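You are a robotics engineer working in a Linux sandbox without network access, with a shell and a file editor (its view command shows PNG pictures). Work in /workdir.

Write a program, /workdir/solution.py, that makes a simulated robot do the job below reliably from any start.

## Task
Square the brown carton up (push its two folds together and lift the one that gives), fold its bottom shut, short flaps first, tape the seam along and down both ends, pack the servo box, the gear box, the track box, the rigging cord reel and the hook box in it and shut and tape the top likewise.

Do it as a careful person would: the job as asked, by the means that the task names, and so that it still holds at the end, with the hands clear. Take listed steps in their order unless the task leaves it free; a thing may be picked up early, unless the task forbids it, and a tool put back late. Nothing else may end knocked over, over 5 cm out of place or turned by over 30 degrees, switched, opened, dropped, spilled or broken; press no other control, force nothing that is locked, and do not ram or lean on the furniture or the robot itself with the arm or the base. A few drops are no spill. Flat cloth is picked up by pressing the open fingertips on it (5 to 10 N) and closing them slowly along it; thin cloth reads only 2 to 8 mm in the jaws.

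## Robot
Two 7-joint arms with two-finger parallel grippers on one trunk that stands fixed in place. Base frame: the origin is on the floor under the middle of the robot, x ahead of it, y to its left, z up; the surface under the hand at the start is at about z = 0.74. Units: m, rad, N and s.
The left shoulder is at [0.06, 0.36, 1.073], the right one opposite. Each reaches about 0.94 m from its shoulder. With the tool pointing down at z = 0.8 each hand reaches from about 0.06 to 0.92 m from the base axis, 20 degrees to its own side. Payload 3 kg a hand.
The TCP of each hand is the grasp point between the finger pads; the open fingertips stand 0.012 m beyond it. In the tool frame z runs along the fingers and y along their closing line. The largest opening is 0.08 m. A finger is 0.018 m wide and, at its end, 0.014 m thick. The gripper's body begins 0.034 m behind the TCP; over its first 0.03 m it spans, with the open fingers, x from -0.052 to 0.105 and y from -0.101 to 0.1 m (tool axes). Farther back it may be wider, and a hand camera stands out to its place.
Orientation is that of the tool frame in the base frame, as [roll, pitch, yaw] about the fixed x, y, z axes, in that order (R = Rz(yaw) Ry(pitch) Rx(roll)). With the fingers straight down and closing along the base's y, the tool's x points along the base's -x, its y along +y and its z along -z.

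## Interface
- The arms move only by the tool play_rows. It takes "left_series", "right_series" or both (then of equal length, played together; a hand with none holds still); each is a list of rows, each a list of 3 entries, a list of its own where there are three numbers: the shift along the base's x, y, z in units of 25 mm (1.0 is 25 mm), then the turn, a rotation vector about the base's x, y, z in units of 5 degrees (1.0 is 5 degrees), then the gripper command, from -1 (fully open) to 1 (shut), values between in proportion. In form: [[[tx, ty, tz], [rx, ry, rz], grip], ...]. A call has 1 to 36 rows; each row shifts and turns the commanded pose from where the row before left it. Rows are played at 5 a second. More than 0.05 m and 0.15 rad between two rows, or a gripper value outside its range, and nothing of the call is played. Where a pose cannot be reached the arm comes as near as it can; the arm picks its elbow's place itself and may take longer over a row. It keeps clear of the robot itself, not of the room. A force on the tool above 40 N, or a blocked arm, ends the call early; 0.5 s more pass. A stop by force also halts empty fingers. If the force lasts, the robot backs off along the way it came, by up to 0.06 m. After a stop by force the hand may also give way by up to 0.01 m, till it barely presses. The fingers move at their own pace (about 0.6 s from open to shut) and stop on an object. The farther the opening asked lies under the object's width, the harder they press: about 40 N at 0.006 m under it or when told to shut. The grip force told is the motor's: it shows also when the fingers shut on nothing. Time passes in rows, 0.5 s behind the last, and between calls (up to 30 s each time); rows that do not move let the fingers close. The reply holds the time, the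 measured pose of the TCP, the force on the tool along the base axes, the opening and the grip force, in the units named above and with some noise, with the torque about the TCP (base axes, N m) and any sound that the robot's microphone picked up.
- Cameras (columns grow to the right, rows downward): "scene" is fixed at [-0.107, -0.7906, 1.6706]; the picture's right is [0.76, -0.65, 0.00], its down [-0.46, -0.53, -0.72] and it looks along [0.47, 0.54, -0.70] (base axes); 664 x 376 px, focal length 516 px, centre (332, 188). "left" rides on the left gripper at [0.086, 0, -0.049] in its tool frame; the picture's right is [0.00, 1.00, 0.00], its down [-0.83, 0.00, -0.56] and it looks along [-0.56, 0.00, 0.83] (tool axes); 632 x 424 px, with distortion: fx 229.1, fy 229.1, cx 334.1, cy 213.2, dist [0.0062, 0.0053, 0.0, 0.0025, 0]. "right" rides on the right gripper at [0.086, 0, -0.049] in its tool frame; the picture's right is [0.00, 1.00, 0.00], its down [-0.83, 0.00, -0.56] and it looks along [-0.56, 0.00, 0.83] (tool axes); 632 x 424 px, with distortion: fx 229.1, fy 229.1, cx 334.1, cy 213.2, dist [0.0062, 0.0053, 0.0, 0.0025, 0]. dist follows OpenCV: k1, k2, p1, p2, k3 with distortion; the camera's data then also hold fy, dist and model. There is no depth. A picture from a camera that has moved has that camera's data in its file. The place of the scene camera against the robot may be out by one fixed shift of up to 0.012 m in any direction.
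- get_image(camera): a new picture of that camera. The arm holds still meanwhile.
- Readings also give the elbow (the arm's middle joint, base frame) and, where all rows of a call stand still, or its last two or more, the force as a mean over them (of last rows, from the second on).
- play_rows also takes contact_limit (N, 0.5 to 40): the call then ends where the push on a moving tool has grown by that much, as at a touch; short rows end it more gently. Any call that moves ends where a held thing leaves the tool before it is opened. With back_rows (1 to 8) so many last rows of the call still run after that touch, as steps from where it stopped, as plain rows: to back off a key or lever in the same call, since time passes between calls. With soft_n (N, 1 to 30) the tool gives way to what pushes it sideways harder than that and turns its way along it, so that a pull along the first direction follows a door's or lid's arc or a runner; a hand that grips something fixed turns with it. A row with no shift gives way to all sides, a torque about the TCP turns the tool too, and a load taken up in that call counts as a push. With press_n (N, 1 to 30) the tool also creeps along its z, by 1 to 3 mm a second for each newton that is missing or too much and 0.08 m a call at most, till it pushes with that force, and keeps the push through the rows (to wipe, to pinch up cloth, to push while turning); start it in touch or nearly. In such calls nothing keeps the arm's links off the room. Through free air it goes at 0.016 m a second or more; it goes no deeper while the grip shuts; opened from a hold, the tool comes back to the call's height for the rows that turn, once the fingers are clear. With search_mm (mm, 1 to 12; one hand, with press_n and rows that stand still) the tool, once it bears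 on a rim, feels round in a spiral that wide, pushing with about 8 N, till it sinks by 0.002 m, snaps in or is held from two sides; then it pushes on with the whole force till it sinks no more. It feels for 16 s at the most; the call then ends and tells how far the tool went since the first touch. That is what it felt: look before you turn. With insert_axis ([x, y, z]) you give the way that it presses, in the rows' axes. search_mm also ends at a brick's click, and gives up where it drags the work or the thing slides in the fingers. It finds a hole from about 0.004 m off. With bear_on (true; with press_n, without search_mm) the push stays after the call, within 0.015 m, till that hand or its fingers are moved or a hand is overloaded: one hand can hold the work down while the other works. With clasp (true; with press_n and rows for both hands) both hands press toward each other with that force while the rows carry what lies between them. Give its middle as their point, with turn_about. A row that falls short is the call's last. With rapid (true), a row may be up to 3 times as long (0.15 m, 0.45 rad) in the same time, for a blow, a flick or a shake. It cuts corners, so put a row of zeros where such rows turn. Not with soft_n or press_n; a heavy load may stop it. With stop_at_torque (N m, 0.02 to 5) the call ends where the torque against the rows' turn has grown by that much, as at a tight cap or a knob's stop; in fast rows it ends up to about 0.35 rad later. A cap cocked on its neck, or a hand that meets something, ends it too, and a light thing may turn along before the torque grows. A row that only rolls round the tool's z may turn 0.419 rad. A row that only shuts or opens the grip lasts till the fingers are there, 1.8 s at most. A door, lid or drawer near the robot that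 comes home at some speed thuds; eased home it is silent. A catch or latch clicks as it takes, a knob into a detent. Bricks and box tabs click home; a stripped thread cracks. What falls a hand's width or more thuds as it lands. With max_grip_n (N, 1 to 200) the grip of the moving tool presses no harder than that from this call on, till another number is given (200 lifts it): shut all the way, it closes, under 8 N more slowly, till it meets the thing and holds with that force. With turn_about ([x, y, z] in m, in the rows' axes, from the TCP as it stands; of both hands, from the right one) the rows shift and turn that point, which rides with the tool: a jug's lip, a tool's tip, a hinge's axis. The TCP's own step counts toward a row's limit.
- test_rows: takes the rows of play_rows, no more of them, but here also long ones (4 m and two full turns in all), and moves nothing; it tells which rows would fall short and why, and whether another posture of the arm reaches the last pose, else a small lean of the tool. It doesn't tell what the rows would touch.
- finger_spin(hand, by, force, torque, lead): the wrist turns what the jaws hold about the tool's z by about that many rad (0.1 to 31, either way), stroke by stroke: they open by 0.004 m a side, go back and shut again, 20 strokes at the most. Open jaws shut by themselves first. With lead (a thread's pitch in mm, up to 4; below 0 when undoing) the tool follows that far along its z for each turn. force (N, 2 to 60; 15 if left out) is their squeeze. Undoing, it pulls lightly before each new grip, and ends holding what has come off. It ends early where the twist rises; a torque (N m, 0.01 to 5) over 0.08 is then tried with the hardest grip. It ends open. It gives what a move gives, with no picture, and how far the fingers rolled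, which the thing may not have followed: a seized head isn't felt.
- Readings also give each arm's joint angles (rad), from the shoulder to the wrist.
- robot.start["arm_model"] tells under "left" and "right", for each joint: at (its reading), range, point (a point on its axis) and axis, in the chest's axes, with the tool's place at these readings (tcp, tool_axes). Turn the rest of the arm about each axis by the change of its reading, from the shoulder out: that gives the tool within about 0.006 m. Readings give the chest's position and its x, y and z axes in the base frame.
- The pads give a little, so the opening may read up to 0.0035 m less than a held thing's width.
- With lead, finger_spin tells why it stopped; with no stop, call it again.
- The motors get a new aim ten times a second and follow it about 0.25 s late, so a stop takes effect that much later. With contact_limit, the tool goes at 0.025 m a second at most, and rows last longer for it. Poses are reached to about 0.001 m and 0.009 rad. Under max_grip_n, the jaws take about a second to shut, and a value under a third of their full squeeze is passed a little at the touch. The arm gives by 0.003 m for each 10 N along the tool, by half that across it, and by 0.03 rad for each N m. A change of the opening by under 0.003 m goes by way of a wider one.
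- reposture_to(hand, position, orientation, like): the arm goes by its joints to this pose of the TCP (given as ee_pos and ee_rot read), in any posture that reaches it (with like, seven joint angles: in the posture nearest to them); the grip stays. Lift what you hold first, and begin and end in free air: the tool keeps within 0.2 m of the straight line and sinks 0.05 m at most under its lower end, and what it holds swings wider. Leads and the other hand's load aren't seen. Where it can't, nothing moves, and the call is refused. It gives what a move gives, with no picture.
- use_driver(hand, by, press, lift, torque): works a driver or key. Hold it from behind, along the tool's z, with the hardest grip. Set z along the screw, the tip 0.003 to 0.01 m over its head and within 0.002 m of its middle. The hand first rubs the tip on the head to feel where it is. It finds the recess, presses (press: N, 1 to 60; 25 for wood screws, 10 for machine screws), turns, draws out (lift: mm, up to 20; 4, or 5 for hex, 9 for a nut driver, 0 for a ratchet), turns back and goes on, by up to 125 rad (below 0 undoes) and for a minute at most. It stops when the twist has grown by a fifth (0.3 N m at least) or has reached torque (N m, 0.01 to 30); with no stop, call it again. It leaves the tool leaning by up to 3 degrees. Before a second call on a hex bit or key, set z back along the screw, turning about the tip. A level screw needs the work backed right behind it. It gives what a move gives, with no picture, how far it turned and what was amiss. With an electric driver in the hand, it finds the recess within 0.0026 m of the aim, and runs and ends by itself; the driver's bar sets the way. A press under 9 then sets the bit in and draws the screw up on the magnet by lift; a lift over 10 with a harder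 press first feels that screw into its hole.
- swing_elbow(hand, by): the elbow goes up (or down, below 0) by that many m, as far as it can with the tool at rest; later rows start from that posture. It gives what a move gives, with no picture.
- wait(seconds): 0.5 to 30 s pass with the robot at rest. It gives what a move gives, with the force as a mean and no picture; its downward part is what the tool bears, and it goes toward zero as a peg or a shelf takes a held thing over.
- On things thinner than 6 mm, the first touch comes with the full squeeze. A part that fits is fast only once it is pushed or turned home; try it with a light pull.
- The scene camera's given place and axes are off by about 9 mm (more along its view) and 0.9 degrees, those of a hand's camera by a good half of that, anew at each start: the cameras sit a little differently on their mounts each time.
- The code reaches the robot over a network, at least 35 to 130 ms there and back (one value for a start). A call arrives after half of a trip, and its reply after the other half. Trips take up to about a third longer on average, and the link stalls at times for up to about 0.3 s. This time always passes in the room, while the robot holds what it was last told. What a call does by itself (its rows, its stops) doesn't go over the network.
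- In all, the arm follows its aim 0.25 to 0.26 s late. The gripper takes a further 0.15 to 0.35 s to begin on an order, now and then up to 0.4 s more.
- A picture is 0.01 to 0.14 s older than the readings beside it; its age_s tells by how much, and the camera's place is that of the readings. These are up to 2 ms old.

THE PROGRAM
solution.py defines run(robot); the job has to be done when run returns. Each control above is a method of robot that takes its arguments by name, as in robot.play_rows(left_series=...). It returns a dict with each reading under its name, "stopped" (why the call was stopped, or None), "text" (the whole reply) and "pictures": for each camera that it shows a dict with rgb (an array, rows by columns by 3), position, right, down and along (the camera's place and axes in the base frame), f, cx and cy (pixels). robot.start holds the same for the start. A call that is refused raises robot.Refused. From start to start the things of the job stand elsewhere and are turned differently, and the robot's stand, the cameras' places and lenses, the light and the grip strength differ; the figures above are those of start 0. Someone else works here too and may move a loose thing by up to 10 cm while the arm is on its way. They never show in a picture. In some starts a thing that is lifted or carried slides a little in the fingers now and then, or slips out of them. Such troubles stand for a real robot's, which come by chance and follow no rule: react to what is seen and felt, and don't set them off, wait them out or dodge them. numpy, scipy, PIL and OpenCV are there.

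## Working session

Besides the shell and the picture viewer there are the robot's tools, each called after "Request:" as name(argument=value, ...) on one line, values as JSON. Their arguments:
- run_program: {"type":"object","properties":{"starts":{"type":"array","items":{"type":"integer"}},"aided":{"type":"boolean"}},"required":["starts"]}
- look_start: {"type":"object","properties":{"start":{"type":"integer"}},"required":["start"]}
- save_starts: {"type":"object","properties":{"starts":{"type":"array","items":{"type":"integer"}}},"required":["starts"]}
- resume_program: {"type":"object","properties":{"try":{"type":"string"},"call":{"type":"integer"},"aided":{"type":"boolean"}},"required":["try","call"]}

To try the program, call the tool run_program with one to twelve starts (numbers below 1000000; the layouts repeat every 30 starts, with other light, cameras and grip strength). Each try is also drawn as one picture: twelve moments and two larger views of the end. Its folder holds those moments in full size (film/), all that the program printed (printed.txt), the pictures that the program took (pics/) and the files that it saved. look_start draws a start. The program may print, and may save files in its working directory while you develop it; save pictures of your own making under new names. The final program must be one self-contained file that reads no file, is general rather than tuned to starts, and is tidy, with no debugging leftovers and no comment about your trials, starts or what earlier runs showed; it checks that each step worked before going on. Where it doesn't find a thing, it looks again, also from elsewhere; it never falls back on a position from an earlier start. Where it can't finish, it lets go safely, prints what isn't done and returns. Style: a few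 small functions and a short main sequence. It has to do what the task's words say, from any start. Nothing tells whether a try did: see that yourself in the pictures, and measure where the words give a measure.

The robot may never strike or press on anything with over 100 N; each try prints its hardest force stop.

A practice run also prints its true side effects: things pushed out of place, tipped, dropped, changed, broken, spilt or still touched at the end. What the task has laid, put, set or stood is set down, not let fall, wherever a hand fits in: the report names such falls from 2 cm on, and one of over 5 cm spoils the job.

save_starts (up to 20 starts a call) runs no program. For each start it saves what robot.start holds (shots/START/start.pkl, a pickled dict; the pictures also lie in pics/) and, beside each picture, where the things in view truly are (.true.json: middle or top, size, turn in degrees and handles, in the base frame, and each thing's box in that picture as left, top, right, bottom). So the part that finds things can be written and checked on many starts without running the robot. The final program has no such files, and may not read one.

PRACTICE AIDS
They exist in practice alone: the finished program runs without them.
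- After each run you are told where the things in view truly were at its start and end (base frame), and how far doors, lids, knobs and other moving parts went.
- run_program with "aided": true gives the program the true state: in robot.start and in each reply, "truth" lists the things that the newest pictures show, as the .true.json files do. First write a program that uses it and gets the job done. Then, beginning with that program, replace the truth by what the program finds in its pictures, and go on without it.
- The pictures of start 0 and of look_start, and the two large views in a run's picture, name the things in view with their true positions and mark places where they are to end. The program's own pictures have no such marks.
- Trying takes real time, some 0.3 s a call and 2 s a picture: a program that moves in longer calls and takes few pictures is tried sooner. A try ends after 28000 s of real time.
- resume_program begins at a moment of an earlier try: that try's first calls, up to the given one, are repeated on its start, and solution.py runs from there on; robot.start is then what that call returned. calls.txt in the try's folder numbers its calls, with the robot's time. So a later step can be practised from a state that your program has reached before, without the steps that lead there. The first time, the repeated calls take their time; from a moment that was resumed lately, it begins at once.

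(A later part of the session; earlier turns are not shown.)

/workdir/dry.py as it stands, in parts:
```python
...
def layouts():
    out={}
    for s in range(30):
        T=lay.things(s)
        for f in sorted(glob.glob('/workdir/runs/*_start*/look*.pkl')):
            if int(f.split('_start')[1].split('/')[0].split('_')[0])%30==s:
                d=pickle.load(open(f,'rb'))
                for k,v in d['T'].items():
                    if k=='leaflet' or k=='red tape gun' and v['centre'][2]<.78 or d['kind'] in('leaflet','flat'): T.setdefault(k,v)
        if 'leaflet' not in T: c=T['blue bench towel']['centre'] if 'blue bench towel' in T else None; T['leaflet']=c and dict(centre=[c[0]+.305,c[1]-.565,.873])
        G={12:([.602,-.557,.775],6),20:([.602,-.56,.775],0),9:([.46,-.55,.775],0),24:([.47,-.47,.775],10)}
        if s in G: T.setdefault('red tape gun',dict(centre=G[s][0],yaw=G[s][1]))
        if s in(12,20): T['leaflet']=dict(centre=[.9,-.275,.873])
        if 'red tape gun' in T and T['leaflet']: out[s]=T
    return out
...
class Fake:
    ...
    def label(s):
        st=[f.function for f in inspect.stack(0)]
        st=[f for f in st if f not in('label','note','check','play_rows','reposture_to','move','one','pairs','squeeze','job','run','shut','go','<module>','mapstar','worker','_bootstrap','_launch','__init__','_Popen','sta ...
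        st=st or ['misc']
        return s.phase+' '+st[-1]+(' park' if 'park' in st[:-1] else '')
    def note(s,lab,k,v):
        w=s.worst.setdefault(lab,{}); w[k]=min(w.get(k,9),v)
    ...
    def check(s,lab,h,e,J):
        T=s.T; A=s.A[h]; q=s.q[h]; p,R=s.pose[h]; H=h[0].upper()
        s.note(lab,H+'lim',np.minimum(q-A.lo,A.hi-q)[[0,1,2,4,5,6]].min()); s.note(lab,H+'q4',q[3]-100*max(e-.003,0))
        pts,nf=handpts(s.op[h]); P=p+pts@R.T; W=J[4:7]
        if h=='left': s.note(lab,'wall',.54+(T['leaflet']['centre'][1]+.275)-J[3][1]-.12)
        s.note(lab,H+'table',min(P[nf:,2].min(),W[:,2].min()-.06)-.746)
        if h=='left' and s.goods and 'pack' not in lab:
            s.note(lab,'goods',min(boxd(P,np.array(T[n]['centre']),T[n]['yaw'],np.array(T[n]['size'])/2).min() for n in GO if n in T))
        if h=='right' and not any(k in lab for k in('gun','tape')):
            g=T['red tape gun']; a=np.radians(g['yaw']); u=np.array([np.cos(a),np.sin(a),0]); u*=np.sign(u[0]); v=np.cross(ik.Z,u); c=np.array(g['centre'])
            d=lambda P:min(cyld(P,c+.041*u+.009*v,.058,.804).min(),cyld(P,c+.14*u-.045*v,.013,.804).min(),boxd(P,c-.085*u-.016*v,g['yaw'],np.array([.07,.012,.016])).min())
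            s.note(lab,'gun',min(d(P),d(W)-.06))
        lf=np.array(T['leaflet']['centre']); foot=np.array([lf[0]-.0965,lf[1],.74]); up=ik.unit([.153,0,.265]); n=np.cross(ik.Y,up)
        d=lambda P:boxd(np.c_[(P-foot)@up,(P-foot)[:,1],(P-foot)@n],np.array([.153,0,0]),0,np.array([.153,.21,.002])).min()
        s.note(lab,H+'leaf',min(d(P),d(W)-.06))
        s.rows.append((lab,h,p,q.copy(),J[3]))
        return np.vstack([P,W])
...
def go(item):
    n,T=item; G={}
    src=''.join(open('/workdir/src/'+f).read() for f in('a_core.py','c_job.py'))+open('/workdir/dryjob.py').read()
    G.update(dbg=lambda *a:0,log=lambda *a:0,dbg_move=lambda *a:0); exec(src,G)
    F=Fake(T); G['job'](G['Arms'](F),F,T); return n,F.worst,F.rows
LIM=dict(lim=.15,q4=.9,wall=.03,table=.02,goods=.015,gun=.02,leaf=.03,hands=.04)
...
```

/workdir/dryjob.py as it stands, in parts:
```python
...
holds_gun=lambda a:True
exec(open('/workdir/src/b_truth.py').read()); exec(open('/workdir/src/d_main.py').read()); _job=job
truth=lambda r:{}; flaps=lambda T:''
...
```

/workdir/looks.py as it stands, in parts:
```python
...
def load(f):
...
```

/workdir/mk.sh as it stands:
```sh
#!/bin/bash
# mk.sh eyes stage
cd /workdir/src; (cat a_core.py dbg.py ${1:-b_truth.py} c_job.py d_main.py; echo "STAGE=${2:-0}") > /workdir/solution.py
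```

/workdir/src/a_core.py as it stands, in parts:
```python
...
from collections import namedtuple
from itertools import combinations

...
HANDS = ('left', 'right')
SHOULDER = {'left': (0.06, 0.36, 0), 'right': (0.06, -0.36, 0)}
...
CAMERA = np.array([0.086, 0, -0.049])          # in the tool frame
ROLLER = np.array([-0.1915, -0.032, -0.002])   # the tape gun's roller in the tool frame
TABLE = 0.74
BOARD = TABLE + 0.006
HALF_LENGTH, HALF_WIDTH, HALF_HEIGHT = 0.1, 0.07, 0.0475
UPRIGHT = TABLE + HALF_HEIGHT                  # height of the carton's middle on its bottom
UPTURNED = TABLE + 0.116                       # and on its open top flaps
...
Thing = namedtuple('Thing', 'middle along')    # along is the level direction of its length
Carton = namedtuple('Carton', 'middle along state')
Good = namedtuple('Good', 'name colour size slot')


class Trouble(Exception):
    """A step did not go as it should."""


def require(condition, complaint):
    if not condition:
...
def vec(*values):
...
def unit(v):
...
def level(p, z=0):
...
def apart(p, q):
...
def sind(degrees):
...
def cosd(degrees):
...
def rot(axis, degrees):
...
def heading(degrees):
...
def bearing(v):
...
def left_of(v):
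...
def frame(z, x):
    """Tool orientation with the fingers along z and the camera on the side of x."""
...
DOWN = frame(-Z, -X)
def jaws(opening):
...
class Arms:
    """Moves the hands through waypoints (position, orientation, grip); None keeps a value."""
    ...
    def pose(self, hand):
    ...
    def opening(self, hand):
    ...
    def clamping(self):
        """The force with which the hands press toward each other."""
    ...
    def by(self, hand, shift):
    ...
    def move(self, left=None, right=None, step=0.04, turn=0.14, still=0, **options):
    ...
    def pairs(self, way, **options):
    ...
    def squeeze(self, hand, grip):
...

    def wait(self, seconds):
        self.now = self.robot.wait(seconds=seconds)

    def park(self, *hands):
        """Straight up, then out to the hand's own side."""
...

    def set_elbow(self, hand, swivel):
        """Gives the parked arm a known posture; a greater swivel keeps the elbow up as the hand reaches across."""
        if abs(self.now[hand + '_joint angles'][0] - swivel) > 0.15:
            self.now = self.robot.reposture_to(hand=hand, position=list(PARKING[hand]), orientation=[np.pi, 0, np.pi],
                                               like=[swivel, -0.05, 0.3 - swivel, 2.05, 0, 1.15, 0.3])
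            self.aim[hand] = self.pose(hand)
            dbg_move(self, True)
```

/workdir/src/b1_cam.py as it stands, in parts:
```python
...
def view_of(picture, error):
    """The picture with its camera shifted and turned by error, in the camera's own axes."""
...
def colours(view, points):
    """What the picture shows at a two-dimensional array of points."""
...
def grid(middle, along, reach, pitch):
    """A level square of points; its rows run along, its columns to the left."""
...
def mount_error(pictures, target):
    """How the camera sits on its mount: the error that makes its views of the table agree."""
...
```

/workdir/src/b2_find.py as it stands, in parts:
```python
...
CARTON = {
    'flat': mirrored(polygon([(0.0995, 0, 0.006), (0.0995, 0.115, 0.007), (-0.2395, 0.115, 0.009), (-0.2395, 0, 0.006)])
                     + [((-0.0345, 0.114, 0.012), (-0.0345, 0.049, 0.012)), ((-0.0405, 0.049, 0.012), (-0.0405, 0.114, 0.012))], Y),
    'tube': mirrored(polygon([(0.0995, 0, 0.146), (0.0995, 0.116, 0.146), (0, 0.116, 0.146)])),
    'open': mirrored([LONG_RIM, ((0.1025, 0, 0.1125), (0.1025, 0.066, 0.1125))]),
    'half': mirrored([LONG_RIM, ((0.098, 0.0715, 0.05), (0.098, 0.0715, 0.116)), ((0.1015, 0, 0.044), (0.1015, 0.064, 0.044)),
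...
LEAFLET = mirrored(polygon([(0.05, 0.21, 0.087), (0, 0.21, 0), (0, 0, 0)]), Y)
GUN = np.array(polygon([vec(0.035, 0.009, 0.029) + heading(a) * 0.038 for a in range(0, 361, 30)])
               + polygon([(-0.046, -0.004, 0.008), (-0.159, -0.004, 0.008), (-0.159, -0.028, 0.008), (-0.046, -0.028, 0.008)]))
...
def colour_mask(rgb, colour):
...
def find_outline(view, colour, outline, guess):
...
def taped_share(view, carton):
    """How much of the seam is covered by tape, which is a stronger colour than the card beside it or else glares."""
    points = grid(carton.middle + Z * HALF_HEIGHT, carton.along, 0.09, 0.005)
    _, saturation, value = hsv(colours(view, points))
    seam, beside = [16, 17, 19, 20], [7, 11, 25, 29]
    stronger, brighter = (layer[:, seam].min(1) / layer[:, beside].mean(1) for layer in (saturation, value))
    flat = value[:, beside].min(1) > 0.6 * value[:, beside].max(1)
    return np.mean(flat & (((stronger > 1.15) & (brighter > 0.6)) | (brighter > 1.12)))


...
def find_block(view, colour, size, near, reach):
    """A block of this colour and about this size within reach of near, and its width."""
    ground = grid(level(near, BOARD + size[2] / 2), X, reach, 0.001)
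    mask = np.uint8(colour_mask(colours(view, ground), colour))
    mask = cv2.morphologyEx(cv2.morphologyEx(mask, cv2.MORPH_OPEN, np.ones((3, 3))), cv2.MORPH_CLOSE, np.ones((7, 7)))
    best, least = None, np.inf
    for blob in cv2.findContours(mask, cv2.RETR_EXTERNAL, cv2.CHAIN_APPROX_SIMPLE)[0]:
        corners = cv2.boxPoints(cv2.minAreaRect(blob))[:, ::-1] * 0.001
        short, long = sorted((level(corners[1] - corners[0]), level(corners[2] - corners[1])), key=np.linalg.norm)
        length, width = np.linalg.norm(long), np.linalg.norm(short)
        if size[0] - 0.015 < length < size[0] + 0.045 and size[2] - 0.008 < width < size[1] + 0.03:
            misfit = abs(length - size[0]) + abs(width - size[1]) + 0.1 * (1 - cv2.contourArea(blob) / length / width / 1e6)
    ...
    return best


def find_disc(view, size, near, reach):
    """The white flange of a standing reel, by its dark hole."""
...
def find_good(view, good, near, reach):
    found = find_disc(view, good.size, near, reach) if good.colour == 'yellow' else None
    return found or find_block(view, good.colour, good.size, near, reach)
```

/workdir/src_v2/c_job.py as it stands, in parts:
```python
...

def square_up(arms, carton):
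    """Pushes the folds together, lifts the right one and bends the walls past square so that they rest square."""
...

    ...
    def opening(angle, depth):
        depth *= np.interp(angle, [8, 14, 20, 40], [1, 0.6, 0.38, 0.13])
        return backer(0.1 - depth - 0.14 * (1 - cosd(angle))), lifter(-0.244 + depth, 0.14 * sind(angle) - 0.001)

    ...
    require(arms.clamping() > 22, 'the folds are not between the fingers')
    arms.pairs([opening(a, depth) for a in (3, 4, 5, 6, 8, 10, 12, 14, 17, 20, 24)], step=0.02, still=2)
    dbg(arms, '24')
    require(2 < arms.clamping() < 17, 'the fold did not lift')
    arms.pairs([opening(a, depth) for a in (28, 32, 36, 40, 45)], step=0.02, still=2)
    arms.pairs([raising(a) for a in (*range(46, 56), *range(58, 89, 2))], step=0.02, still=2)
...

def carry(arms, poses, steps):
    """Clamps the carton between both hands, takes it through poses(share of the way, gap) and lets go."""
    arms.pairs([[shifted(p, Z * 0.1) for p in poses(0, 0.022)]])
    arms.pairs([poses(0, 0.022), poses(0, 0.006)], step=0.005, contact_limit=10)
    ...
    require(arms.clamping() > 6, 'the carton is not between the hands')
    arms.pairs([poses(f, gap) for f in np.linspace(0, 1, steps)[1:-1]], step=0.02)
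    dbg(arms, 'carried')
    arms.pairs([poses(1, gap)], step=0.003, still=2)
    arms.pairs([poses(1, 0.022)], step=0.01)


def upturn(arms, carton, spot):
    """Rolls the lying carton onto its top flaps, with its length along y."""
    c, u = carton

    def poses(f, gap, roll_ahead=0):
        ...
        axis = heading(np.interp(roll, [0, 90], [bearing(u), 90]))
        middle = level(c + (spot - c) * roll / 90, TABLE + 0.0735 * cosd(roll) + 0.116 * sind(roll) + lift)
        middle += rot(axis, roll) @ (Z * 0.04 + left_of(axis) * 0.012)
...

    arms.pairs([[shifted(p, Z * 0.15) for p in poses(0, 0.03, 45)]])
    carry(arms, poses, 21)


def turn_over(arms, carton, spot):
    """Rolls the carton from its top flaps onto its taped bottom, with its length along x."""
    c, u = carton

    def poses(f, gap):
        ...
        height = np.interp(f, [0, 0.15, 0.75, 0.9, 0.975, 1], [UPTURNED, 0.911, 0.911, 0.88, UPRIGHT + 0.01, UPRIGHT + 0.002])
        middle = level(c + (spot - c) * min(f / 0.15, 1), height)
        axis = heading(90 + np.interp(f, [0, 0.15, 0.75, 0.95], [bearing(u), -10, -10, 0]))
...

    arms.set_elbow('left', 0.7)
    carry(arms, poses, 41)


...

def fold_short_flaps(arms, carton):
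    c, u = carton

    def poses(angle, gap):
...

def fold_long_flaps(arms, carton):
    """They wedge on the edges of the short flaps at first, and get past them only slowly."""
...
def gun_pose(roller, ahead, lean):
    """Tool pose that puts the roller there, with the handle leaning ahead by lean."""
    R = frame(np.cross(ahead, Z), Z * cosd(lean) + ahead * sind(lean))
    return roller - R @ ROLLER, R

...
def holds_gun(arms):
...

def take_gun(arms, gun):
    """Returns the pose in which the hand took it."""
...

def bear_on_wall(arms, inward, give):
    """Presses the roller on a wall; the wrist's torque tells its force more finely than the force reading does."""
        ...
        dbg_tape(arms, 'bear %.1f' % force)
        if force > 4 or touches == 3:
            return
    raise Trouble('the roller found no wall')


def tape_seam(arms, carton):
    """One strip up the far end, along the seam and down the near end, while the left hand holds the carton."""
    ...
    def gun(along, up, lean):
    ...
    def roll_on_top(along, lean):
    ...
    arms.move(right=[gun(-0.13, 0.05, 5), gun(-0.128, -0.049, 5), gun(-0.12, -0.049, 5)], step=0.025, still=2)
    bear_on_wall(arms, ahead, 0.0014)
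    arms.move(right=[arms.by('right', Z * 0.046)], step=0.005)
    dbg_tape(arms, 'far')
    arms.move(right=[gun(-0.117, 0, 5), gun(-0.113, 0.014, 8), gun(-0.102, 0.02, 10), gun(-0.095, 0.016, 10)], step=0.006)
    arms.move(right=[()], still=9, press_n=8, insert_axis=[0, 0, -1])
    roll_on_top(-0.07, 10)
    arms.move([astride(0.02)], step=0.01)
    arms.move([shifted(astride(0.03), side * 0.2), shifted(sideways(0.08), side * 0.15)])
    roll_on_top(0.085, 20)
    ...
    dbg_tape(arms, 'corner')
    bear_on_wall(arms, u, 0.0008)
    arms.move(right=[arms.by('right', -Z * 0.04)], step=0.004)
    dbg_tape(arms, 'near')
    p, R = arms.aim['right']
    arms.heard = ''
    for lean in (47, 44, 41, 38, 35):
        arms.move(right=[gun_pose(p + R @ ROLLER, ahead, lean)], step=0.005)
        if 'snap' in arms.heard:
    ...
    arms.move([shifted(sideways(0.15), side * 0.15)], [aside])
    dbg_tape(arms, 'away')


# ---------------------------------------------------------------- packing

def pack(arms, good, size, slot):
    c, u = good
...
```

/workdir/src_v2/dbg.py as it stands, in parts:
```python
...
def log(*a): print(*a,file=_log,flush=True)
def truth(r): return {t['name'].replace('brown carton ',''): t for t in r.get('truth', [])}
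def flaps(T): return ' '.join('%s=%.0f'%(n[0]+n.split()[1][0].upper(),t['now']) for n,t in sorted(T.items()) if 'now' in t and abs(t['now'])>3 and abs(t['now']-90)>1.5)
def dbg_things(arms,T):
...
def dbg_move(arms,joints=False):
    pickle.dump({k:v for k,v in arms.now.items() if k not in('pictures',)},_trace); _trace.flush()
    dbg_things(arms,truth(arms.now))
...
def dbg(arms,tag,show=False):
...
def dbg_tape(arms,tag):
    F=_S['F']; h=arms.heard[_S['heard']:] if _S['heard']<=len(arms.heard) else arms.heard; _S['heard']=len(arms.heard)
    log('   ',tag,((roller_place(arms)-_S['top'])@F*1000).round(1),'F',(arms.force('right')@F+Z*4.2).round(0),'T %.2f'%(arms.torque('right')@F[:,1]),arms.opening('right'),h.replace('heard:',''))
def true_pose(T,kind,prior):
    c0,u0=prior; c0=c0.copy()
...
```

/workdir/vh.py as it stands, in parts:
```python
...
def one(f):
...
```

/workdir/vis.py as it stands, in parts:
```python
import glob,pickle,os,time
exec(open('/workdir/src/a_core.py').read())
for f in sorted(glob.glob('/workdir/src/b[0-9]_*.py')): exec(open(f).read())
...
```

```bash
cd /workdir && cp -r src src_v3 && python3 - <<'E'
def sub(path, pairs):
    s=open(path).read()
    for a,b in pairs:
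        assert s.count(a)==1,(path,a,s.count(a))
        s=s.replace(a,b)
    open(path,'w').write(s)

sub('src/a_core.py',[
("""ROLLER = np.array([-0.1915, -0.032, -0.002])   # the tape gun's roller in the tool frame
""","""GUN_TILT = Rotation.from_euler('y', -19.5, degrees=True).as_matrix()   # rests the handle's end against the hand
ROLLER = np.array([-0.1915, -0.032, -0.002]) @ GUN_TILT                # the tape gun's roller in the tool frame
"""),
("""    def wait(self, seconds):""","""    def spread(self, distance):
        away = unit(level(self.aim['left'][0] - self.aim['right'][0])) * distance
        self.move([self.by('left', away)], [self.by('right', -away)], step=0.01)

    def listen(self):
        \"\"\"The sounds since the last time.\"\"\"
        heard, self.heard = self.heard, ''
        return heard

    def wait(self, seconds):"""),
("""    def set_elbow(self, hand, swivel):""","""    def retreat(self):
        \"\"\"After a mishap: frees what is clamped between the hands and parks them.\"\"\"
        self.wait(0.5)
        self.aim = {h: self.pose(h) for h in HANDS}
        if self.clamping() > 3:
            self.spread(0.025)
        self.park()

    def set_elbow(self, hand, swivel):"""),
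])

sub('src/b2_find.py',[
("""    flat = value[:, beside].min(1) > 0.6 * value[:, beside].max(1)
    return np.mean(flat & (""","""    lit = value[:, beside[::3]].mean(1) > 0.6 * np.percentile(view.rgb.max(2), 85) / 255
    return np.mean(lit & ("""),
("""    ground = grid(level(near, BOARD + size[2] / 2), X, reach, 0.001)
    mask = np.uint8(colour_mask(colours(view, ground), colour))
    mask = cv2.morphologyEx(cv2.morphologyEx(mask, cv2.MORPH_OPEN, np.ones((3, 3))), cv2.MORPH_CLOSE, np.ones((7, 7)))
    best, least = None, np.inf
    for blob in cv2.findContours(mask, cv2""","""    ground = grid(level(near, BOARD), X, reach, 0.001)
    foot, top = (cv2.morphologyEx(np.uint8(colour_mask(colours(view, ground + Z * up), colour)), cv2.MORPH_CLOSE, np.ones((7, 7)))
                 for up in (0, size[2]))
    mask = cv2.morphologyEx(foot & top, cv2.MORPH_OPEN, np.ones((3, 3)))
    best, least = None, np.inf
    for blob in cv2.findContours(mask, cv2"""),
("size[0] - 0.015 < length < size[0] + 0.045 and size[2] - 0.008 < width < size[1] + 0.03","size[0] - 0.018 < length < size[0] + 0.02 and size[2] - 0.008 < width < size[1] + 0.015"),
('''    """A block of this colour and about this size within reach of near, and its width."""''','''    """A block of this colour and about this size within reach of near: where its colour shows both at its foot and its top."""'''),
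("""    found = find_disc(view, good.size, near, reach) if good.colour == 'yellow' else None
    return found or find_block(view, good.colour, good.size, near, reach)
""","""    found = find_disc(view, good.size, near, reach) if good.colour == 'yellow' else None
    found = found or find_block(view, good.colour, good.size, near, reach)
    return found and found._replace(along=found.along * np.sign(found.along @ heading(120)))
"""),
])
open('src/b3_eyes.py','w').write('''def overlook(outline, thing):
    """The point to look at, and the height over it from which the whole outline shows."""
    low, high = outline.min((0, 1)), outline.max((0, 1))
    return thing.middle + thing.along * (low[0] + high[0]) / 2 + Z * high[2], max(high - low) + 0.005


class Eyes:
    """Finds things with the hands' cameras."""

    VIEWPOINTS = ((0 * X, 0, 0), (0 * X, 25, 0.06), (0 * X, -25, 0.1), (-0.15 * Y, 0, 0.1), (0.15 * Y, 0, 0.1),
                  (-0.12 * X, 0, 0.1), (0.12 * X, 0, 0.1))    # shift, yaw, added height

    def __init__(self, arms):
        self.arms, self.errors, self.view = arms, {}, None

    def picture(self, hand):
        reply = self.arms.robot.get_image(camera=hand)
        dbg_picture(self, hand, reply)
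        return reply['pictures'][hand]

    def glance(self, hand):
        self.view = view_of(self.picture(hand), self.errors[hand])
        return self.view

    def hover(self, hand, target, height, yaw=0, lean=15):
        """Brings the camera over the target, or as near to that as the arm reaches with ease."""
        homeward = level(SHOULDER[hand] - target)
        camera = target + Z * height - heading(yaw) * height * sind(27 - lean)
        camera += unit(homeward) * 0.7 * max(0, np.linalg.norm(homeward) - 0.62)
        R = rot(Z, yaw) @ rot(Y, lean) @ DOWN
        here, there = self.arms.aim[hand][0], camera - R @ CAMERA
        self.arms.one(hand, [(level(here, max(here[2], min(there[2], 1.06))), None, -1), (there, R)], still=1)

    def calibrate(self, hand, target):
        pictures = []
        for yaw, lean, height in ((-60, 10, 0.3), (0, 30, 0.3), (60, 10, 0.3), (0, 0, 0.36)):
            self.hover(hand, target, height, yaw, lean)
            pictures.append(self.picture(hand))
        self.errors[hand] = mount_error(pictures, target)

    def search(self, hand, name, find, sight, guesses):
        """Looks from over each guess and then from round about; what shows off centre is looked at again."""
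        for shift, yaw, higher in self.VIEWPOINTS:
            places = [guess._replace(middle=guess.middle + shift) for guess in guesses]
            for place in places:
                target, height = sight(place)
                self.hover(hand, target, height + higher, yaw)
                found = find(self.glance(hand), places)
                dbg_found(self, name, found)
                if found and apart(sight(found)[0], target) > 0.04:
                    self.hover(hand, *sight(found), yaw)
                    found = find(self.glance(hand), [found] + [other for other in places if other[2:] != found[2:]])
                    dbg_found(self, name, found)
                if found:
                    return found
        raise Trouble(f'the {name} is nowhere to be seen')

    def carton(self, hand, *guesses):
        return self.search(hand, 'carton', find_carton, lambda carton: overlook(CARTON[carton.state], carton), guesses)

    def outlined(self, name, colour, outline, guess):
        return self.search('right', name, lambda view, places: find_outline(view, colour, outline, places[0]),
                           lambda thing: overlook(outline, thing), [guess])

    def good(self, good, guess):
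        return self.search('left', good.name, lambda view, places: find_good(view, good, places[0].middle, 0.22),
                           lambda thing: (thing.middle, 0.26), [guess])


''')

sub('src/c_job.py',[
("def square_up(arms, carton):","def square_up(arms, carton, goal):"),
("np.interp(angle, [8, 14, 20, 40], [1, 0.6, 0.38, 0.13])","np.interp(angle, [16, 24, 40], [1, 0.4, 0.13])"),
("""(3, 4, 5, 6, 8, 10, 12, 14, 17, 20, 24)], step=0.02, still=2)
    dbg(arms, '24')
    require(2 < arms.clamping() < 17, 'the fold did not lift')
""","""(3, 4, 5, 6, 8, 10, 12, 14, 16, 20, 24)], step=0.02, still=2)
    dbg(arms, '24')
    if not 2 < arms.clamping() < 19:
        arms.pairs([opening(a, depth * 0.4) for a in (16, 8, 2)] + [beside], step=0.005)
        raise Trouble('the fold did not give')
"""),
('''def carry(arms, poses, steps):
    """Clamps the carton between both hands, takes it through poses(share of the way, gap) and lets go."""
''','''def carry(arms, poses, steps, force):
    """Clamps the carton between both hands with this force, takes it through poses(share of the way, gap) and lets go."""
'''),
("""    arms.pairs([poses(f, gap) for f in np.linspace(0, 1, steps)[1:-1]], step=0.02)
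    dbg(arms, 'carried')
    arms.pairs([poses(1, gap)], step=0.003, still=2)
    arms.pairs([poses(1, 0.022)], step=0.01)
""","""    shares = np.linspace(0, 1, steps + 1)
    for i in range(0, steps, 4):
        gap = max(gap - np.clip(force - arms.clamping(), -4, 4) / 4000, -0.012)
        try:
            arms.pairs([poses(f, gap) for f in shares[i:i + 5]], step=0.02, still=2, contact_limit=12)
        except Trouble:
            if i + 4 < steps:
                arms.pairs([poses(f, gap) for f in shares[i::-1]], step=0.02, contact_limit=12)
            raise
        dbg(arms, 'carry %d %.4f %.1f' % (i, gap, arms.clamping()))
        require(arms.clamping() > 2, 'the carton has left the hands')
    arms.spread(0.025)
"""),
('''def upturn(arms, carton, spot):
    """Rolls the lying carton onto its top flaps, with its length along y."""
    c, u = carton
''','''def upturn(arms, carton, goal):
    """Rolls the lying carton onto its top flaps, with its length along y."""
    c, u = carton[:2]
'''),
("level(c + (spot - c) * roll / 90,","level(c + (goal.middle - c) * roll / 90,"),
("carry(arms, poses, 21)","carry(arms, poses, 20, 8)"),
('''def turn_over(arms, carton, spot):
    """Rolls the carton from its top flaps onto its taped bottom, with its length along x."""
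    c, u = carton
''','''def turn_over(arms, carton, goal):
    """Rolls the carton from its top flaps onto its taped bottom, with its length along x."""
    c, u = carton[:2]
'''),
("level(c + (spot - c) * min(","level(c + (goal.middle - c) * min("),
("carry(arms, poses, 41)","carry(arms, poses, 40, 10)"),
("""def fold_short_flaps(arms, carton):
    c, u = carton
""","""def fold_short_flaps(arms, carton, goal):
    c, u = carton[:2]
"""),
("def fold_long_flaps(arms, carton):","def fold_long_flaps(arms, carton, goal):"),
("""    R = frame(np.cross(ahead, Z), Z * cosd(lean) + ahead * sind(lean))
""","""    R = frame(np.cross(ahead, Z), Z * cosd(lean) + ahead * sind(lean)) @ GUN_TILT
"""),
])
s=open('src/c_job.py').read()
a=s.index('def take_gun'); b=s.index('def bear_on_wall')
s=s[:a]+'''def gun_grasp(gun, up=0.0):
    c, u = gun
    return c - u * 0.05 - left_of(u) * 0.016 + Z * (up - 0.002), frame(-Z, -u) @ GUN_TILT


def take_gun(arms, eyes, gun):
    arms.move(right=[(*gun_grasp(gun, 0.07), jaws(0.06))], still=1)
    seen = find_outline(eyes.glance('right'), 'red', GUN, gun)
    dbg_found(eyes, 'tape gun', seen)
    require(seen and apart(seen.middle, gun.middle) < 0.012, 'the tape gun has been moved')
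    try:
        arms.move(right=[gun_grasp(gun)], step=0.005, contact_limit=10)
        arms.squeeze('right', 1)
        dbg(arms, 'gun %.4f %.0fN' % (arms.opening('right'), arms.now['right_finger_force']))
        require(holds_gun(arms), 'the handle is not in the fingers')
    except Trouble:
        arms.squeeze('right', jaws(0.06))
        raise


def return_gun(arms, gun):
    """Tells whether the gun was still in the hand."""
    held = holds_gun(arms)
    if held:
        here = arms.aim['right'][0]
        arms.move(right=[(level(here, max(here[2] + 0.06, 0.99)),), gun_grasp(gun, 0.22), gun_grasp(gun, 0.025)])
        with suppress(Trouble):
            arms.move(right=[gun_grasp(gun, 0.001)], step=0.004, still=2, contact_limit=12)
        dbg(arms, 'gun down')
    arms.squeeze('right', jaws(0.05))
    return held


'''+s[b:]
a=s.index('def pack(')
s=s[:a]+'''def room_lacking(place, carton):
    """How far the carton's left wall reaches into the room that the hand needs at this place."""
    c, u = place
    hand = min((c + u * along + left_of(u) * across)[1] for along in (-0.052, 0.105) for across in (-0.1, 0.1))
    return carton.middle[1] + HALF_WIDTH + 0.02 - hand


def holds_good(arms):
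    return arms.grip['left'] == 1 and arms.opening('left') > 0.015


def good_grasp(good, place, up=0.0):
    return level(place.middle, BOARD + good.size[2] - 0.005 + up), frame(-Z, place.along)


def take_good(arms, eyes, good, place):
    arms.move([good_grasp(good, place, 0.14), (*good_grasp(good, place, 0.04), jaws(good.size[1] + 0.028))], still=1)
    seen = find_good(eyes.glance('left'), good, place.middle, 0.08)
    dbg_found(eyes, good.name, seen)
    require(seen and apart(seen.middle, place.middle) < 0.009, f'the {good.name} has been moved')
    arms.move([good_grasp(good, place)], step=0.005, contact_limit=6)
    arms.squeeze('left', 1)
    dbg(arms, 'good %.4f' % arms.opening('left'))
    require(holds_good(arms), f'the {good.name} is not in the fingers')
    arms.move([good_grasp(good, place, 0.185)], step=0.03)


def put_in(arms, good, carton):
    """The hand is wider than the carton, so it goes down as far as the flaps allow."""
    c, u = carton[:2]
    slot = c + u * good.slot[0] + left_of(u) * good.slot[1] + Z * 0.088
    arms.move([(slot + Z * 0.075, frame(-Z, left_of(u)))], step=0.03)
    arms.move([(slot,)], step=0.005, contact_limit=6)
    require(holds_good(arms), f'the {good.name} has slipped')
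    arms.squeeze('left', jaws(arms.opening('left') + 0.01))
    arms.move([(slot + Z * 0.08,)])


def put_back(arms, good, place):
    if holds_good(arms):
        arms.move([(level(arms.aim['left'][0], 0.96),), good_grasp(good, place, 0.185), good_grasp(good, place, 0.03)])
        with suppress(Trouble):
            arms.move([good_grasp(good, place)], step=0.005, contact_limit=6)
    arms.squeeze('left', jaws(good.size[1] + 0.028))


'''
open('src/c_job.py','w').write(s)
sub('src/c_job.py',[
("""        if force > 4 or touches == 3:
            return
    raise Trouble('the roller found no wall')
""","""        if force > 4 or touches == 3:
            return True
    return False
"""),
("""    c, u = carton
    top, ahead""","""    c, u = carton[:2]
    top, ahead"""),
("""    bear_on_wall(arms, ahead, 0.0014)
    arms.move(right=[arms.by('right', Z * 0.046)], step=0.005)
    dbg_tape(arms, 'far')
""","""    arms.listen()
    require(bear_on_wall(arms, ahead, 0.0014), 'the roller found no wall')
    arms.move(right=[arms.by('right', Z * 0.046)], step=0.005)
    dbg_tape(arms, 'far')
    up_far_end = 'rip' in arms.heard
"""),
("""    roll_on_top(-0.07, 10)
""","""    roll_on_top(-0.07, 10)
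    require('rip' in arms.listen(), 'the tape did not take hold')
"""),
("""    bear_on_wall(arms, u, 0.0008)
    arms.move(right=[arms.by('right', -Z * 0.04)], step=0.004)
    dbg_tape(arms, 'near')
    p, R = arms.aim['right']
    arms.heard = ''
    for lean in (47, 44, 41, 38, 35):
""","""    along_seam = arms.listen().count('rip') > 3
    down_near_end = bear_on_wall(arms, u, 0.0008)
    arms.move(right=[arms.by('right', -Z * 0.04)], step=0.004)
    dbg_tape(arms, 'near')
    down_near_end &= 'rip' in arms.listen()
    p, R = arms.aim['right']
    for lean in range(47, 28, -3):
"""),
("""    dbg_tape(arms, 'away')
""","""    dbg_tape(arms, 'away')
    require(up_far_end and along_seam and down_near_end, 'the tape did not run off all the way')
"""),
])
sub('src/a_core.py',[("from itertools","from contextlib import suppress\nfrom itertools"),
("""Good = namedtuple('Good', 'name colour size slot')
""","""Good = namedtuple('Good', 'name colour size slot')

GOODS = (Good('servo box', 'blue', (0.062, 0.044, 0.026), (0, -0.031)),
         Good('gear box', 'red', (0.056, 0.05, 0.024), (0, 0.033)),
         Good('track box', 'green', (0.084, 0.036, 0.028), (0.05, 0)),
         Good('rigging cord reel', 'yellow', (0.044, 0.044, 0.028), (-0.048, 0.037)),
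         Good('hook box', 'purple', (0.07, 0.034, 0.03), (-0.05, -0.026)))
""")])

open('src/d_main.py','w').write('''# ---------------------------------------------------------------- the job

class Job:
    """The steps of the job; each looks at what came of it and tries again where it has to."""

    def __init__(self, robot):
        self.arms = Arms(robot)
        self.eyes = Eyes(self.arms)
        self.mishaps = Trouble, robot.Refused
        self.carton = self.spot = self.board = self.gun = self.gun_home = None

    def attempt(self, act, *arguments):
        try:
            act(*arguments)
            return True
        except self.mishaps as mishap:
            print('Mishap:', mishap)
            dbg(self.arms, 'MISHAP %s' % mishap, True)
            self.arms.retreat()
            return False

    def survey(self):
        """The leaflet stands behind the middle of the work place: it tells where to look for the rest and where there is room."""
        self.arms.park()
        for hand, y in zip(HANDS, (0.1, -0.12)):
            require(any(self.attempt(self.eyes.calibrate, hand, vec(x, y, TABLE)) for x in (0.5, 0.44, 0.56)),
                    f'the {hand} camera cannot be set')
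            self.arms.park(hand)
        foot = self.eyes.outlined('leaflet', 'white', LEAFLET, Thing(vec(0.73, -0.2, TABLE), X)).middle
        self.spot = vec(np.clip(0.485, foot[0] - 0.255, foot[0] - 0.17), foot[1] + 0.045, TABLE)
        self.gun = Thing(foot + vec(-0.19, -0.29, 0.035), X)
        self.board = Thing(level(foot + vec(-0.21, 0.315, 0), BOARD), Y)
        self.carton = self.eyes.carton('right', Carton(foot + vec(-0.19, 0.085, 0), Y, 'flat'))

    def change(self, act, state, middle=None, along=None):
        """Has act bring the carton into this state, at this place if one is given."""
        for _ in range(3):
            before = self.carton
            goal = Carton(before.middle if middle is None else middle, before.along if along is None else along, state)
            self.arms.park()
            smooth = self.attempt(act, self.arms, before, goal)
            self.arms.park()
            self.carton = self.eyes.carton('right', *((goal, before) if smooth else (before, goal)))
            if self.carton.state == state and (smooth or act in (square_up, upturn, turn_over)):
                return
        raise Trouble(f'the carton is {self.carton.state} and not {state}')

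    def shift(self, place, along):
        for _ in range(3):
            if apart(self.carton.middle, place) > 0.015 or self.carton.along @ along < cosd(6):
                self.change(slide, self.carton.state, level(place, self.carton.middle[2]), along)

    def erect(self):
        self.change(square_up, 'tube', self.carton.middle - self.carton.along * 0.11)
        self.change(upturn, 'open', level(self.spot, UPTURNED), Y)

    def fold(self):
        self.shift(self.spot, Y)
        self.change(fold_short_flaps, 'half')
        self.shift(self.spot + Y * 0.015, heading(25))
        self.change(fold_long_flaps, 'roof')

    def use_gun(self, arms, carton, goal):
        self.gun = self.eyes.outlined('tape gun', 'red', GUN, self.gun)
        take_gun(arms, self.eyes, self.gun)
        self.gun_home = self.gun_home or self.gun
        try:
            arms.move(right=[gun_grasp(self.gun, 0.03)], step=0.01)
            arms.move(right=[gun_grasp(self.gun, 0.22)], step=0.03)
            carton = self.eyes.carton('left', carton)
            require(holds_gun(arms), 'the tape gun has slipped')
            tape_seam(arms, carton)
        finally:
            if return_gun(arms, self.gun_home):
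                self.gun, self.gun_home = self.gun_home, None

    def tape(self):
        self.change(self.use_gun, 'taped')

    def fetch(self, good):
        place = self.eyes.good(good, self.board)
        lacking = room_lacking(place, self.carton)
        crowded = 0 < lacking < 0.13
        if crowded:
            self.shift(self.carton.middle - Y * (lacking + 0.02), X)
            self.arms.park()
        try:
            take_good(self.arms, self.eyes, good, place)
            if crowded:
                self.shift(self.spot, X)
                self.arms.park()
            put_in(self.arms, good, self.carton)
        except self.mishaps:
            put_back(self.arms, good, place)
            raise

    def pack(self):
        self.change(turn_over, 'open', level(self.spot, UPRIGHT), X)
        waiting, tried = list(GOODS), []
        while waiting:
            good = min(waiting, key=lambda good: tried.count(good) // 2)
            require(tried.count(good) < 4, 'left out: ' + ', '.join(good.name for good in waiting))
            tried.append(good)
            self.shift(self.spot, X)
            self.arms.park('right')
            released, before = self.attempt(self.fetch, good), self.carton
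            self.carton = self.eyes.carton('left', before)
            seen = find_good(self.eyes.view, good, self.carton.middle, 0.11)
            dbg_log('INSIDE', good.name, released, seen and seen.middle - self.carton.middle)
            if seen or released and apart(before.middle, self.carton.middle) < 0.015:
                waiting.remove(good)


def run(robot):
    job = Job(robot)
    steps = [('finding the carton', job.survey), ('squaring it up', job.erect), ('folding its bottom', job.fold),
             ('taping its bottom', job.tape), ('packing it', job.pack), ('folding its top', job.fold),
             ('taping its top', job.tape)]
    steps = dbg_steps(job, steps)
    while steps and job.attempt(steps[0][1]):
        steps.pop(0)
    job.arms.park()
    print('Not done: ' + ', '.join(name for name, _ in steps) if steps else 'The carton is packed and taped.')
''')

s=open('src/dbg.py').read()
a=s.index('def true_pose')
s=s[:a]+'''def true_pose(T,kind,c0,u0):
    if kind in CARTON:
        t=T['brown carton']; u=heading(t['yaw']); c=vec(*t['centre'])
        if kind=='tube' and 'back wall' in T: c=vec(*T['back wall']['centre'])*.7+c*.3
        if kind not in('flat','tube'):
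            if 'inside' in T: c=vec(*T['inside']['top'])
            else: c=min((c+s*np.cross(Z,u)*.0715 for s in(1,-1)),key=lambda q:np.linalg.norm((q-c0)[:2]))
    else:
        t=T[{'tape gun':'red tape gun'}.get(kind,kind)]; u=heading(t['yaw']); c=vec(*t['centre'])
        if 'reel' in kind: u=u0
        if kind=='leaflet': u=np.cross(u*np.sign(u[1]),Z); c=c-u*.0965
    return c,u*np.sign(u@u0)
dbg_log=log
_S['scores']=[]; _S['n']=0
def dbg_score(*a): _S['scores'].append(' '.join(x if isinstance(x,str) else '%.2f'%x for x in a if x is not False))
def dbg_picture(eyes,hand,reply):
    _S['T']=truth(reply); dbg_things(eyes.arms,_S['T']); _S['n']+=1; _S['scores'].clear(); _S['hand']=hand
    pickle.dump(dict(kind='',hand=hand,T=_S['T'],error=eyes.errors.get(hand),time=eyes.arms.now['time'],tool=eyes.arms.pose(hand),pic={k:(cv2.imencode('.png',v)[1] if k=='rgb' else v) for k,v in reply['pictures'][hand].items()}),open('look%02d.pkl'%_S['n'],'wb'))
def dbg_found(eyes,name,found):
    e=''; kind=getattr(found,'state',name)
    if found:
        try: c,u=true_pose(_S['T'],kind,*found[:2]); e='err %.1f %.1f %.1f'%((found.middle-c)@u*1000,(found.middle-c)@left_of(u)*1000,bearing(rot(Z,-bearing(u))@found.along))
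        except KeyError: pass
    log('LOOK%d t=%.0f'%(_S['n'],eyes.arms.now['time']),_S['hand'][0],kind,found and '%.3f %.3f %.0f'%(*found.middle[:2],bearing(found.along)),e,'|',', '.join(_S['scores']),flaps(_S['T']) if kind in('tube','half','roof','taped') else '')
def dbg_steps(job,steps):
    if not RESUME: return steps
    job.eyes.errors={h:vec(*e)/1000 for h,e in zip(HANDS,RESUME['cal'])}; foot=vec(*RESUME['foot'],TABLE)
    job.spot=vec(np.clip(0.485,foot[0]-0.255,foot[0]-0.17),foot[1]+0.045,TABLE); job.gun=Thing(foot+vec(-0.19,-0.29,0.035),X); job.board=Thing(level(foot+vec(-0.21,0.315,0),BOARD),Y)
    x,y,z,a,state=RESUME['carton']; job.arms.park(); job.carton=job.eyes.carton('right',Carton(vec(x,y,z),heading(a),state))
    return steps[RESUME['step']:]


'''
s=s.replace("""h=arms.heard[_S['heard']:] if _S['heard']<=len(arms.heard) else arms.heard; _S['heard']=len(arms.heard)""","""h=_S.pop('sounds','')""")
s=s.replace("""    pickle.dump({k:v for k,v in arms.now""","""    _S['sounds']=(_S.get('sounds','')+''.join(l for l in arms.now['text'].splitlines() if l.startswith('heard')))[-80:]
    pickle.dump({k:v for k,v in arms.now""")
open('src/dbg.py','w').write(s)
open('mk.sh','w').write('''#!/bin/bash
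# mk.sh [resume dict]
cd /workdir/src; (cat a_core.py dbg.py b[0-9]_*.py c_job.py d_main.py; echo "RESUME=${1:-None}") > /workdir/solution.py
''')
E
rm src/b_truth.py; ./mk.sh; python3 -m pyflakes solution.py 2>/dev/null | head; python3 vh.py tape goods 2>&1 | cut -c1-220 | grep -v -E "/(13|15|17|19|24|26|28) "
```

```text
goods 040/3/11 [0.5 1.4 0.7] [-6.   1.2  0.6] [-4.1  5.8  1.4] [ 4.3 -6.5  1. ] [-4.4  0.7  1.5] 0.73
goods 040/8/11 [2.3 6.6 0.4] [5.3 6.7 0.6] [2.6 1.3 0.4] [-7.  -1.1  0. ] [5.6 9.4 1.5] 0.83
goods 044/0/11 [ 1.5 -3.   0.4] [ 3.  -2.6  0.8] [ 2.2 -4.8  0.4] [-3.7  4.5  1. ] [1.7 2.7 0.7] 0.77
goods 044/22/11 [ 6.1 -4.6  0.5] [ 4.2 -3.6  0.9] [ 6.6 -2.7 -0. ] [-4.2  3.3  0. ] [ 3.8 -8.2  0.5] 0.83
goods 044/28/11 [-1.5  1.4  0.1] [-1.   0.3  0.2] [-1.2 -1.3  0.1] [-0.2  1.4  0. ] [-0.2  0.4 -0.1] 0.86
goods 046/0/20 [ 0.5  0.  -0.7] [ 0.5 -1.2 -0. ] [-0.5 -0.7 -0.2] [0.1 1.6 1. ] [0.3 4.  0.2] 0.78
goods 046/14/20 [ 0.2  1.1 -0.9] [-1.5 -0.3 -0.4] [-0.  1.  0.] [ 1.8 -1.2 -3. ] [-0.7 -1.6  0. ] 0.75
goods 046/14/22 [-1.4 -0.7 -0.4] [-0.  1.  0.] [ 1.5 -1.  -3. ] [-0.5 -1.8  0.1] 0.72
goods 046/20/20 [0.2 1.8 0.1] [0.4 1.5 2. ] [-0.5 -0.5  0. ] [-1.4  0.2 -3. ] [1.2 1.4 0.6] 0.78
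goods 046/26/20 [ 0.9  0.5 -0.2] [-0.1 -0.1 -0.2] [-1.3 -0.4 -0. ] [0.4 0.5 0. ] [ 1.1 -0.6  0.5] 0.81
goods 046/26/22 [-0.  -0.1 -0.2] [-1.2 -0.4 -0. ] [0.2 0.4 0. ] [ 1.3 -0.4  0.6] 0.81
shut 0.86 0.84 0.92 0.92 0.92 0.00 1.00 0.97 0.95 0.95 0.97 0.97 1.00 1.00 0.81
roof 0.00 0.00 0.00 0.00 0.00 0.00 0.00 0.00 0.00 0.00 0.00 0.00 0.00 0.00 0.00 0.00 0.00 0.00 0.00 0.00 0.00 0.00 0.00 0.00 0.00
open 0.00 0.00 0.00 0.00 0.00 0.00 0.00 0.00 0.00 0.00 0.00 0.00 0.00 0.00 0.00 0.00 0.00 0.00 0.00 0.00 0.57 0.00 0.00 0.00 0.00 0.00 0.00 0.00 0.00 0.00 0.00 0.00 0.00 0.00 0.00 0.00 0.00 0.00 0.00 0.00 0.00
```

```bash
cd /workdir && cat > dryjob.py <<'E'
require=lambda *a:0
dbg_tape=dbg_frame=dbg_things=dbg_picture=dbg_found=dbg_log=lambda *a:0
dbg_steps=lambda j,s:s
print=lambda *a:0
def bear_on_wall(arms,inward,give): arms.move(right=[arms.by('right',inward*.008)]); return True
holds_gun=holds_good=lambda a:True
view_of=mount_error=lambda *a:0
def job(F,T):
    F.get_image=lambda camera:dict(pictures={camera:None}); F.Refused=KeyError
    k=T['back wall']; C=vec(*k['pivot'][:2],TABLE); u=unit(vec(*k['centre'][:2],TABLE)-C)
    def fc(view,guesses): return Carton(C+u*.24,u,'flat') if guesses[0].state=='flat' else guesses[0]
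    def fo(view,colour,outline,guess):
        if colour=='white': return Thing(level(vec(*T['leaflet']['centre'])-X*.0965,TABLE),X)
        g=T['red tape gun']; v=heading(g['yaw']); return Thing(vec(*g['centre']),v*np.sign(v[0]))
    def fg(view,good,near,reach): F.goods=False; F.phase='T'; return Thing(level(T[good.name]['centre'],BOARD),Y)
    globals().update(find_carton=fc,find_outline=fo,find_good=fg)
    cl=Arms.clamping
    def clamping(s):
        import inspect; f=inspect.stack(0)[1]
        return 10 if f.function!='square_up' or f.lineno>SQ else 30
    Arms.clamping=clamping
    run(F)
E
python3 - <<'E'
s=open('/workdir/dry.py').read()
s=s.replace("for f in('a_core.py','c_job.py'))+","for f in('a_core.py','b1_cam.py','b2_find.py','b3_eyes.py','c_job.py','d_main.py'))+")
s=s.replace("exec(src,G)\n    F=Fake(T); G['job'](G['Arms'](F),F,T)","SQ=src[:src.index(\"dbg(arms, '24')\")].count('\\n'); G['SQ']=SQ; exec(src,G)\n    F=Fake(T); G['job'](F,T)")
s=s.replace("'attempt','play'","'attempt','change','shift','erect','fold','tape','pack','fetch','survey','<genexpr>','spread','play'")
s=s.replace("if h=='left' and s.goods and 'pack' not in lab:","if h=='left' and s.goods and 'good' not in lab:")
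s=s.replace("""        st=st or ['misc']
        return s.phase+' '+st[-1]""","""        st=st or ['misc']
        if st[-1]=='use_gun' and len(st)>1: st[-1]='gun '+st[-2]
        return s.phase+' '+st[-1]""")
s=s.replace("d['kind'] in('leaflet','flat')","d['kind'] in('leaflet','flat') or f[-6:-4] in('09','10')")
open('/workdir/dry.py','w').write(s)
E
time python3 dry.py
```

```text
 park                         gun 0.014(#12)
 square_up                    goods 0.015(#24) gun -0.001(#24)
 upturn                       Llim 0.130(#22) gun 0.009(#14)
 gun take_gun                 Rlim 0.039(#24)
 use_gun                      Rlim 0.066(#24)
 gun tape_seam                hands 0.011(#20)
 gun return_gun               Rlim 0.051(#24)
 turn_over                    goods 0.012(#17) gun 0.005(#28)
T put_in                      Lq4 0.645(#20)
T carton                      Lq4 -11.977(#20) hands 0.040(#20)
T park                        gun 0.014(#12)
T gun take_gun                Rlim 0.044(#24)
T use_gun                     Rlim 0.070(#24)
T gun tape_seam               hands 0.011(#17)
T gun return_gun              Rlim 0.051(#24)
real	1m46.678s
user	2m53.509s
sys	0m0.841s
```

```bash
cd /workdir && cat dshow.py; python3 - <<'E'
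import pickle,numpy as np,ik
np.set_printoptions(precision=3,suppress=True,linewidth=150)
res={n:(w,r) for n,w,r in pickle.load(open('v/dry.pkl','rb'))}
print(ik.Rr.lo,ik.Rr.hi)
print([ (n,round(w['gun take_gun']['Rlim'],2),round(w['gun tape_seam']['hands'],3),round(w['T carton']['Lq4'],2)) for n,(w,r) in res.items()])
for r in [r for r in res[24][1] if r[0]=='gun take_gun'][::6]: print(r[1:4])
R=res[20][1]; k=[i for i,r in enumerate(R) if r[0]=='T carton' and r[1]=='left'][0]
for r in R[k-3:k+8]: print(r[:4])
E
```

```text
import pickle,sys,numpy as np
np.set_printoptions(precision=2,suppress=True,linewidth=200)
n,h,key,every=int(sys.argv[1]),sys.argv[2],sys.argv[3],int(sys.argv[4])
for m,w,rows in pickle.load(open('v/dry.pkl','rb')):
    if m==n:
        for r in [r for r in rows if r[1]==h and key in r[0]][::every]: print(r[0],r[2],r[3],r[4])
[-2.862 -1.728 -2.862  0.105 -2.862 -0.576 -3.648] [2.862 1.728 2.862 3.037 2.862 3.124 2.077]Traceback (most recent call last):
  File "<stdin>", line 5, in <module>
KeyError: 'gun take_gun'
```

```bash
cd /workdir && python3 - <<'E'
import pickle,numpy as np,ik
np.set_printoptions(precision=3,suppress=True,linewidth=150)
res={n:(w,r) for n,w,r in pickle.load(open('v/dry.pkl','rb'))}
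print([ (n,round(w[' gun take_gun']['Rlim'],2),round(w[' gun tape_seam']['hands'],3),round(w['T carton']['Lq4'],2)) for n,(w,r) in res.items()])
for r in [r for r in res[24][1] if r[0]==' gun take_gun'][::6]: print(r[1:4])
R=res[20][1]; 
for r in [r for r in R if r[0]=='T carton' and r[1]=='left'][:12]: print(r[:4])
for r in [r for r in R if r[0]=='T carton' and r[1]=='left' and r[3][3]<.7][:12]: print(r[:4])
E
```

```text
[(0, np.float64(0.61), np.float64(0.011), np.float64(1.47)), (9, np.float64(0.75), np.float64(0.011), np.float64(1.02)), (12, np.float64(0.55), np.float64(0.011), np.float64(-11.98)), (20, np.float64(0.43), np.float64(0.011), np.float64(-11.98)), (14, np.float64(0.43), np.float64(0.011), np.float64(0.92)), (17, np.float64(0.25), np.float64(0.011), np.float64(1.43)), (22, np.float64(0.46), np.float64(0.011), np.float64(1.04)), (24, np.float64(0.04), np.float64(0.011), np.float64(1.47)), (26, np.float64(0.14), np.float64(0.011), np.float64(1.57)), (28, np.float64(0.66), np.float64(0.011), np.float64(1.53))]
('right', array([ 0.435, -0.462,  0.946]), array([-0.154, -0.207, -0.102,  2.634, -0.075,  0.852, -0.196]))
('right', array([ 0.409, -0.451,  0.833]), array([ 1.808, -0.179, -2.067,  3.001,  0.241, -0.283, -0.517]))
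('right', array([ 0.409, -0.451,  0.803]), array([ 2.076, -0.35 , -2.31 ,  2.953,  0.405, -0.417, -0.692]))
('right', array([ 0.409, -0.451,  0.773]), array([ 2.157, -0.517, -2.407,  2.903,  0.443, -0.536, -0.781]))
('T carton', 'left', array([ 0.548, -0.261,  0.985]), array([ 0.705,  1.035,  0.476,  0.742, -0.409,  1.429, -0.548]))
('T carton', 'left', array([ 0.548, -0.261,  1.014]), array([ 0.744,  1.065,  0.466,  0.6  , -0.405,  1.529, -0.57 ]))
('T carton', 'left', array([ 0.548, -0.261,  1.044]), array([ 0.795,  1.106,  0.432,  0.55 , -0.385,  1.638, -0.601]))
('T carton', 'left', array([ 0.545, -0.252,  1.044]), array([ 0.778,  1.068,  0.415,  0.55 , -0.355,  1.636, -0.47 ]))
('T carton', 'left', array([ 0.542, -0.243,  1.044]), array([ 0.746,  1.006,  0.414,  0.609, -0.331,  1.614, -0.332]))
('T carton', 'left', array([ 0.539, -0.234,  1.044]), array([ 0.714,  0.945,  0.413,  0.719, -0.304,  1.59 , -0.199]))
('T carton', 'left', array([ 0.536, -0.224,  1.044]), array([ 0.69 ,  0.898,  0.408,  0.801, -0.275,  1.575, -0.071]))
('T carton', 'left', array([ 0.532, -0.215,  1.044]), array([ 0.67 ,  0.856,  0.401,  0.871, -0.242,  1.564,  0.052]))
('T carton', 'left', array([ 0.529, -0.206,  1.044]), array([ 0.652,  0.817,  0.392,  0.936, -0.208,  1.553,  0.173]))
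('T carton', 'left', array([ 0.526, -0.197,  1.044]), array([ 0.635,  0.779,  0.382,  0.999, -0.173,  1.54 ,  0.291]))
('T carton', 'left', array([ 0.523, -0.188,  1.044]), array([ 0.619,  0.741,  0.372,  1.06 , -0.136,  1.526,  0.406]))
('T carton', 'left', array([ 0.52 , -0.179,  1.044]), array([ 0.604,  0.704,  0.36 ,  1.121, -0.098,  1.509,  0.52 ]))
('T carton', 'left', array([ 0.548, -0.261,  1.014]), array([ 0.744,  1.065,  0.466,  0.6  , -0.405,  1.529, -0.57 ]))
('T carton', 'left', array([ 0.548, -0.261,  1.044]), array([ 0.795,  1.106,  0.432,  0.55 , -0.385,  1.638, -0.601]))
('T carton', 'left', array([ 0.545, -0.252,  1.044]), array([ 0.778,  1.068,  0.415,  0.55 , -0.355,  1.636, -0.47 ]))
('T carton', 'left', array([ 0.542, -0.243,  1.044]), array([ 0.746,  1.006,  0.414,  0.609, -0.331,  1.614, -0.332]))
('T carton', 'left', array([ 0.598, -0.23 ,  0.985]), array([ 0.741,  1.144,  0.31 ,  0.55 , -0.282,  1.518, -0.684]))
('T carton', 'left', array([ 0.598, -0.23 ,  1.014]), array([ 0.762,  1.148,  0.285,  0.55 , -0.26 ,  1.598, -0.699]))
('T carton', 'left', array([ 0.598, -0.23 ,  1.044]), array([ 0.783,  1.149,  0.248,  0.55 , -0.228,  1.679, -0.713]))
('T carton', 'left', array([ 0.591, -0.223,  1.044]), array([ 0.785,  1.127,  0.215,  0.55 , -0.192,  1.684, -0.582]))
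('T carton', 'left', array([ 0.584, -0.217,  1.044]), array([ 0.78 ,  1.083,  0.196,  0.55 , -0.163,  1.678, -0.448]))
('T carton', 'left', array([ 0.576, -0.21 ,  1.044]), array([ 0.772,  1.033,  0.187,  0.55 , -0.141,  1.665, -0.315]))
('T carton', 'left', array([ 0.569, -0.204,  1.044]), array([ 0.754,  0.943,  0.186,  0.679, -0.118,  1.618, -0.18 ]))
```

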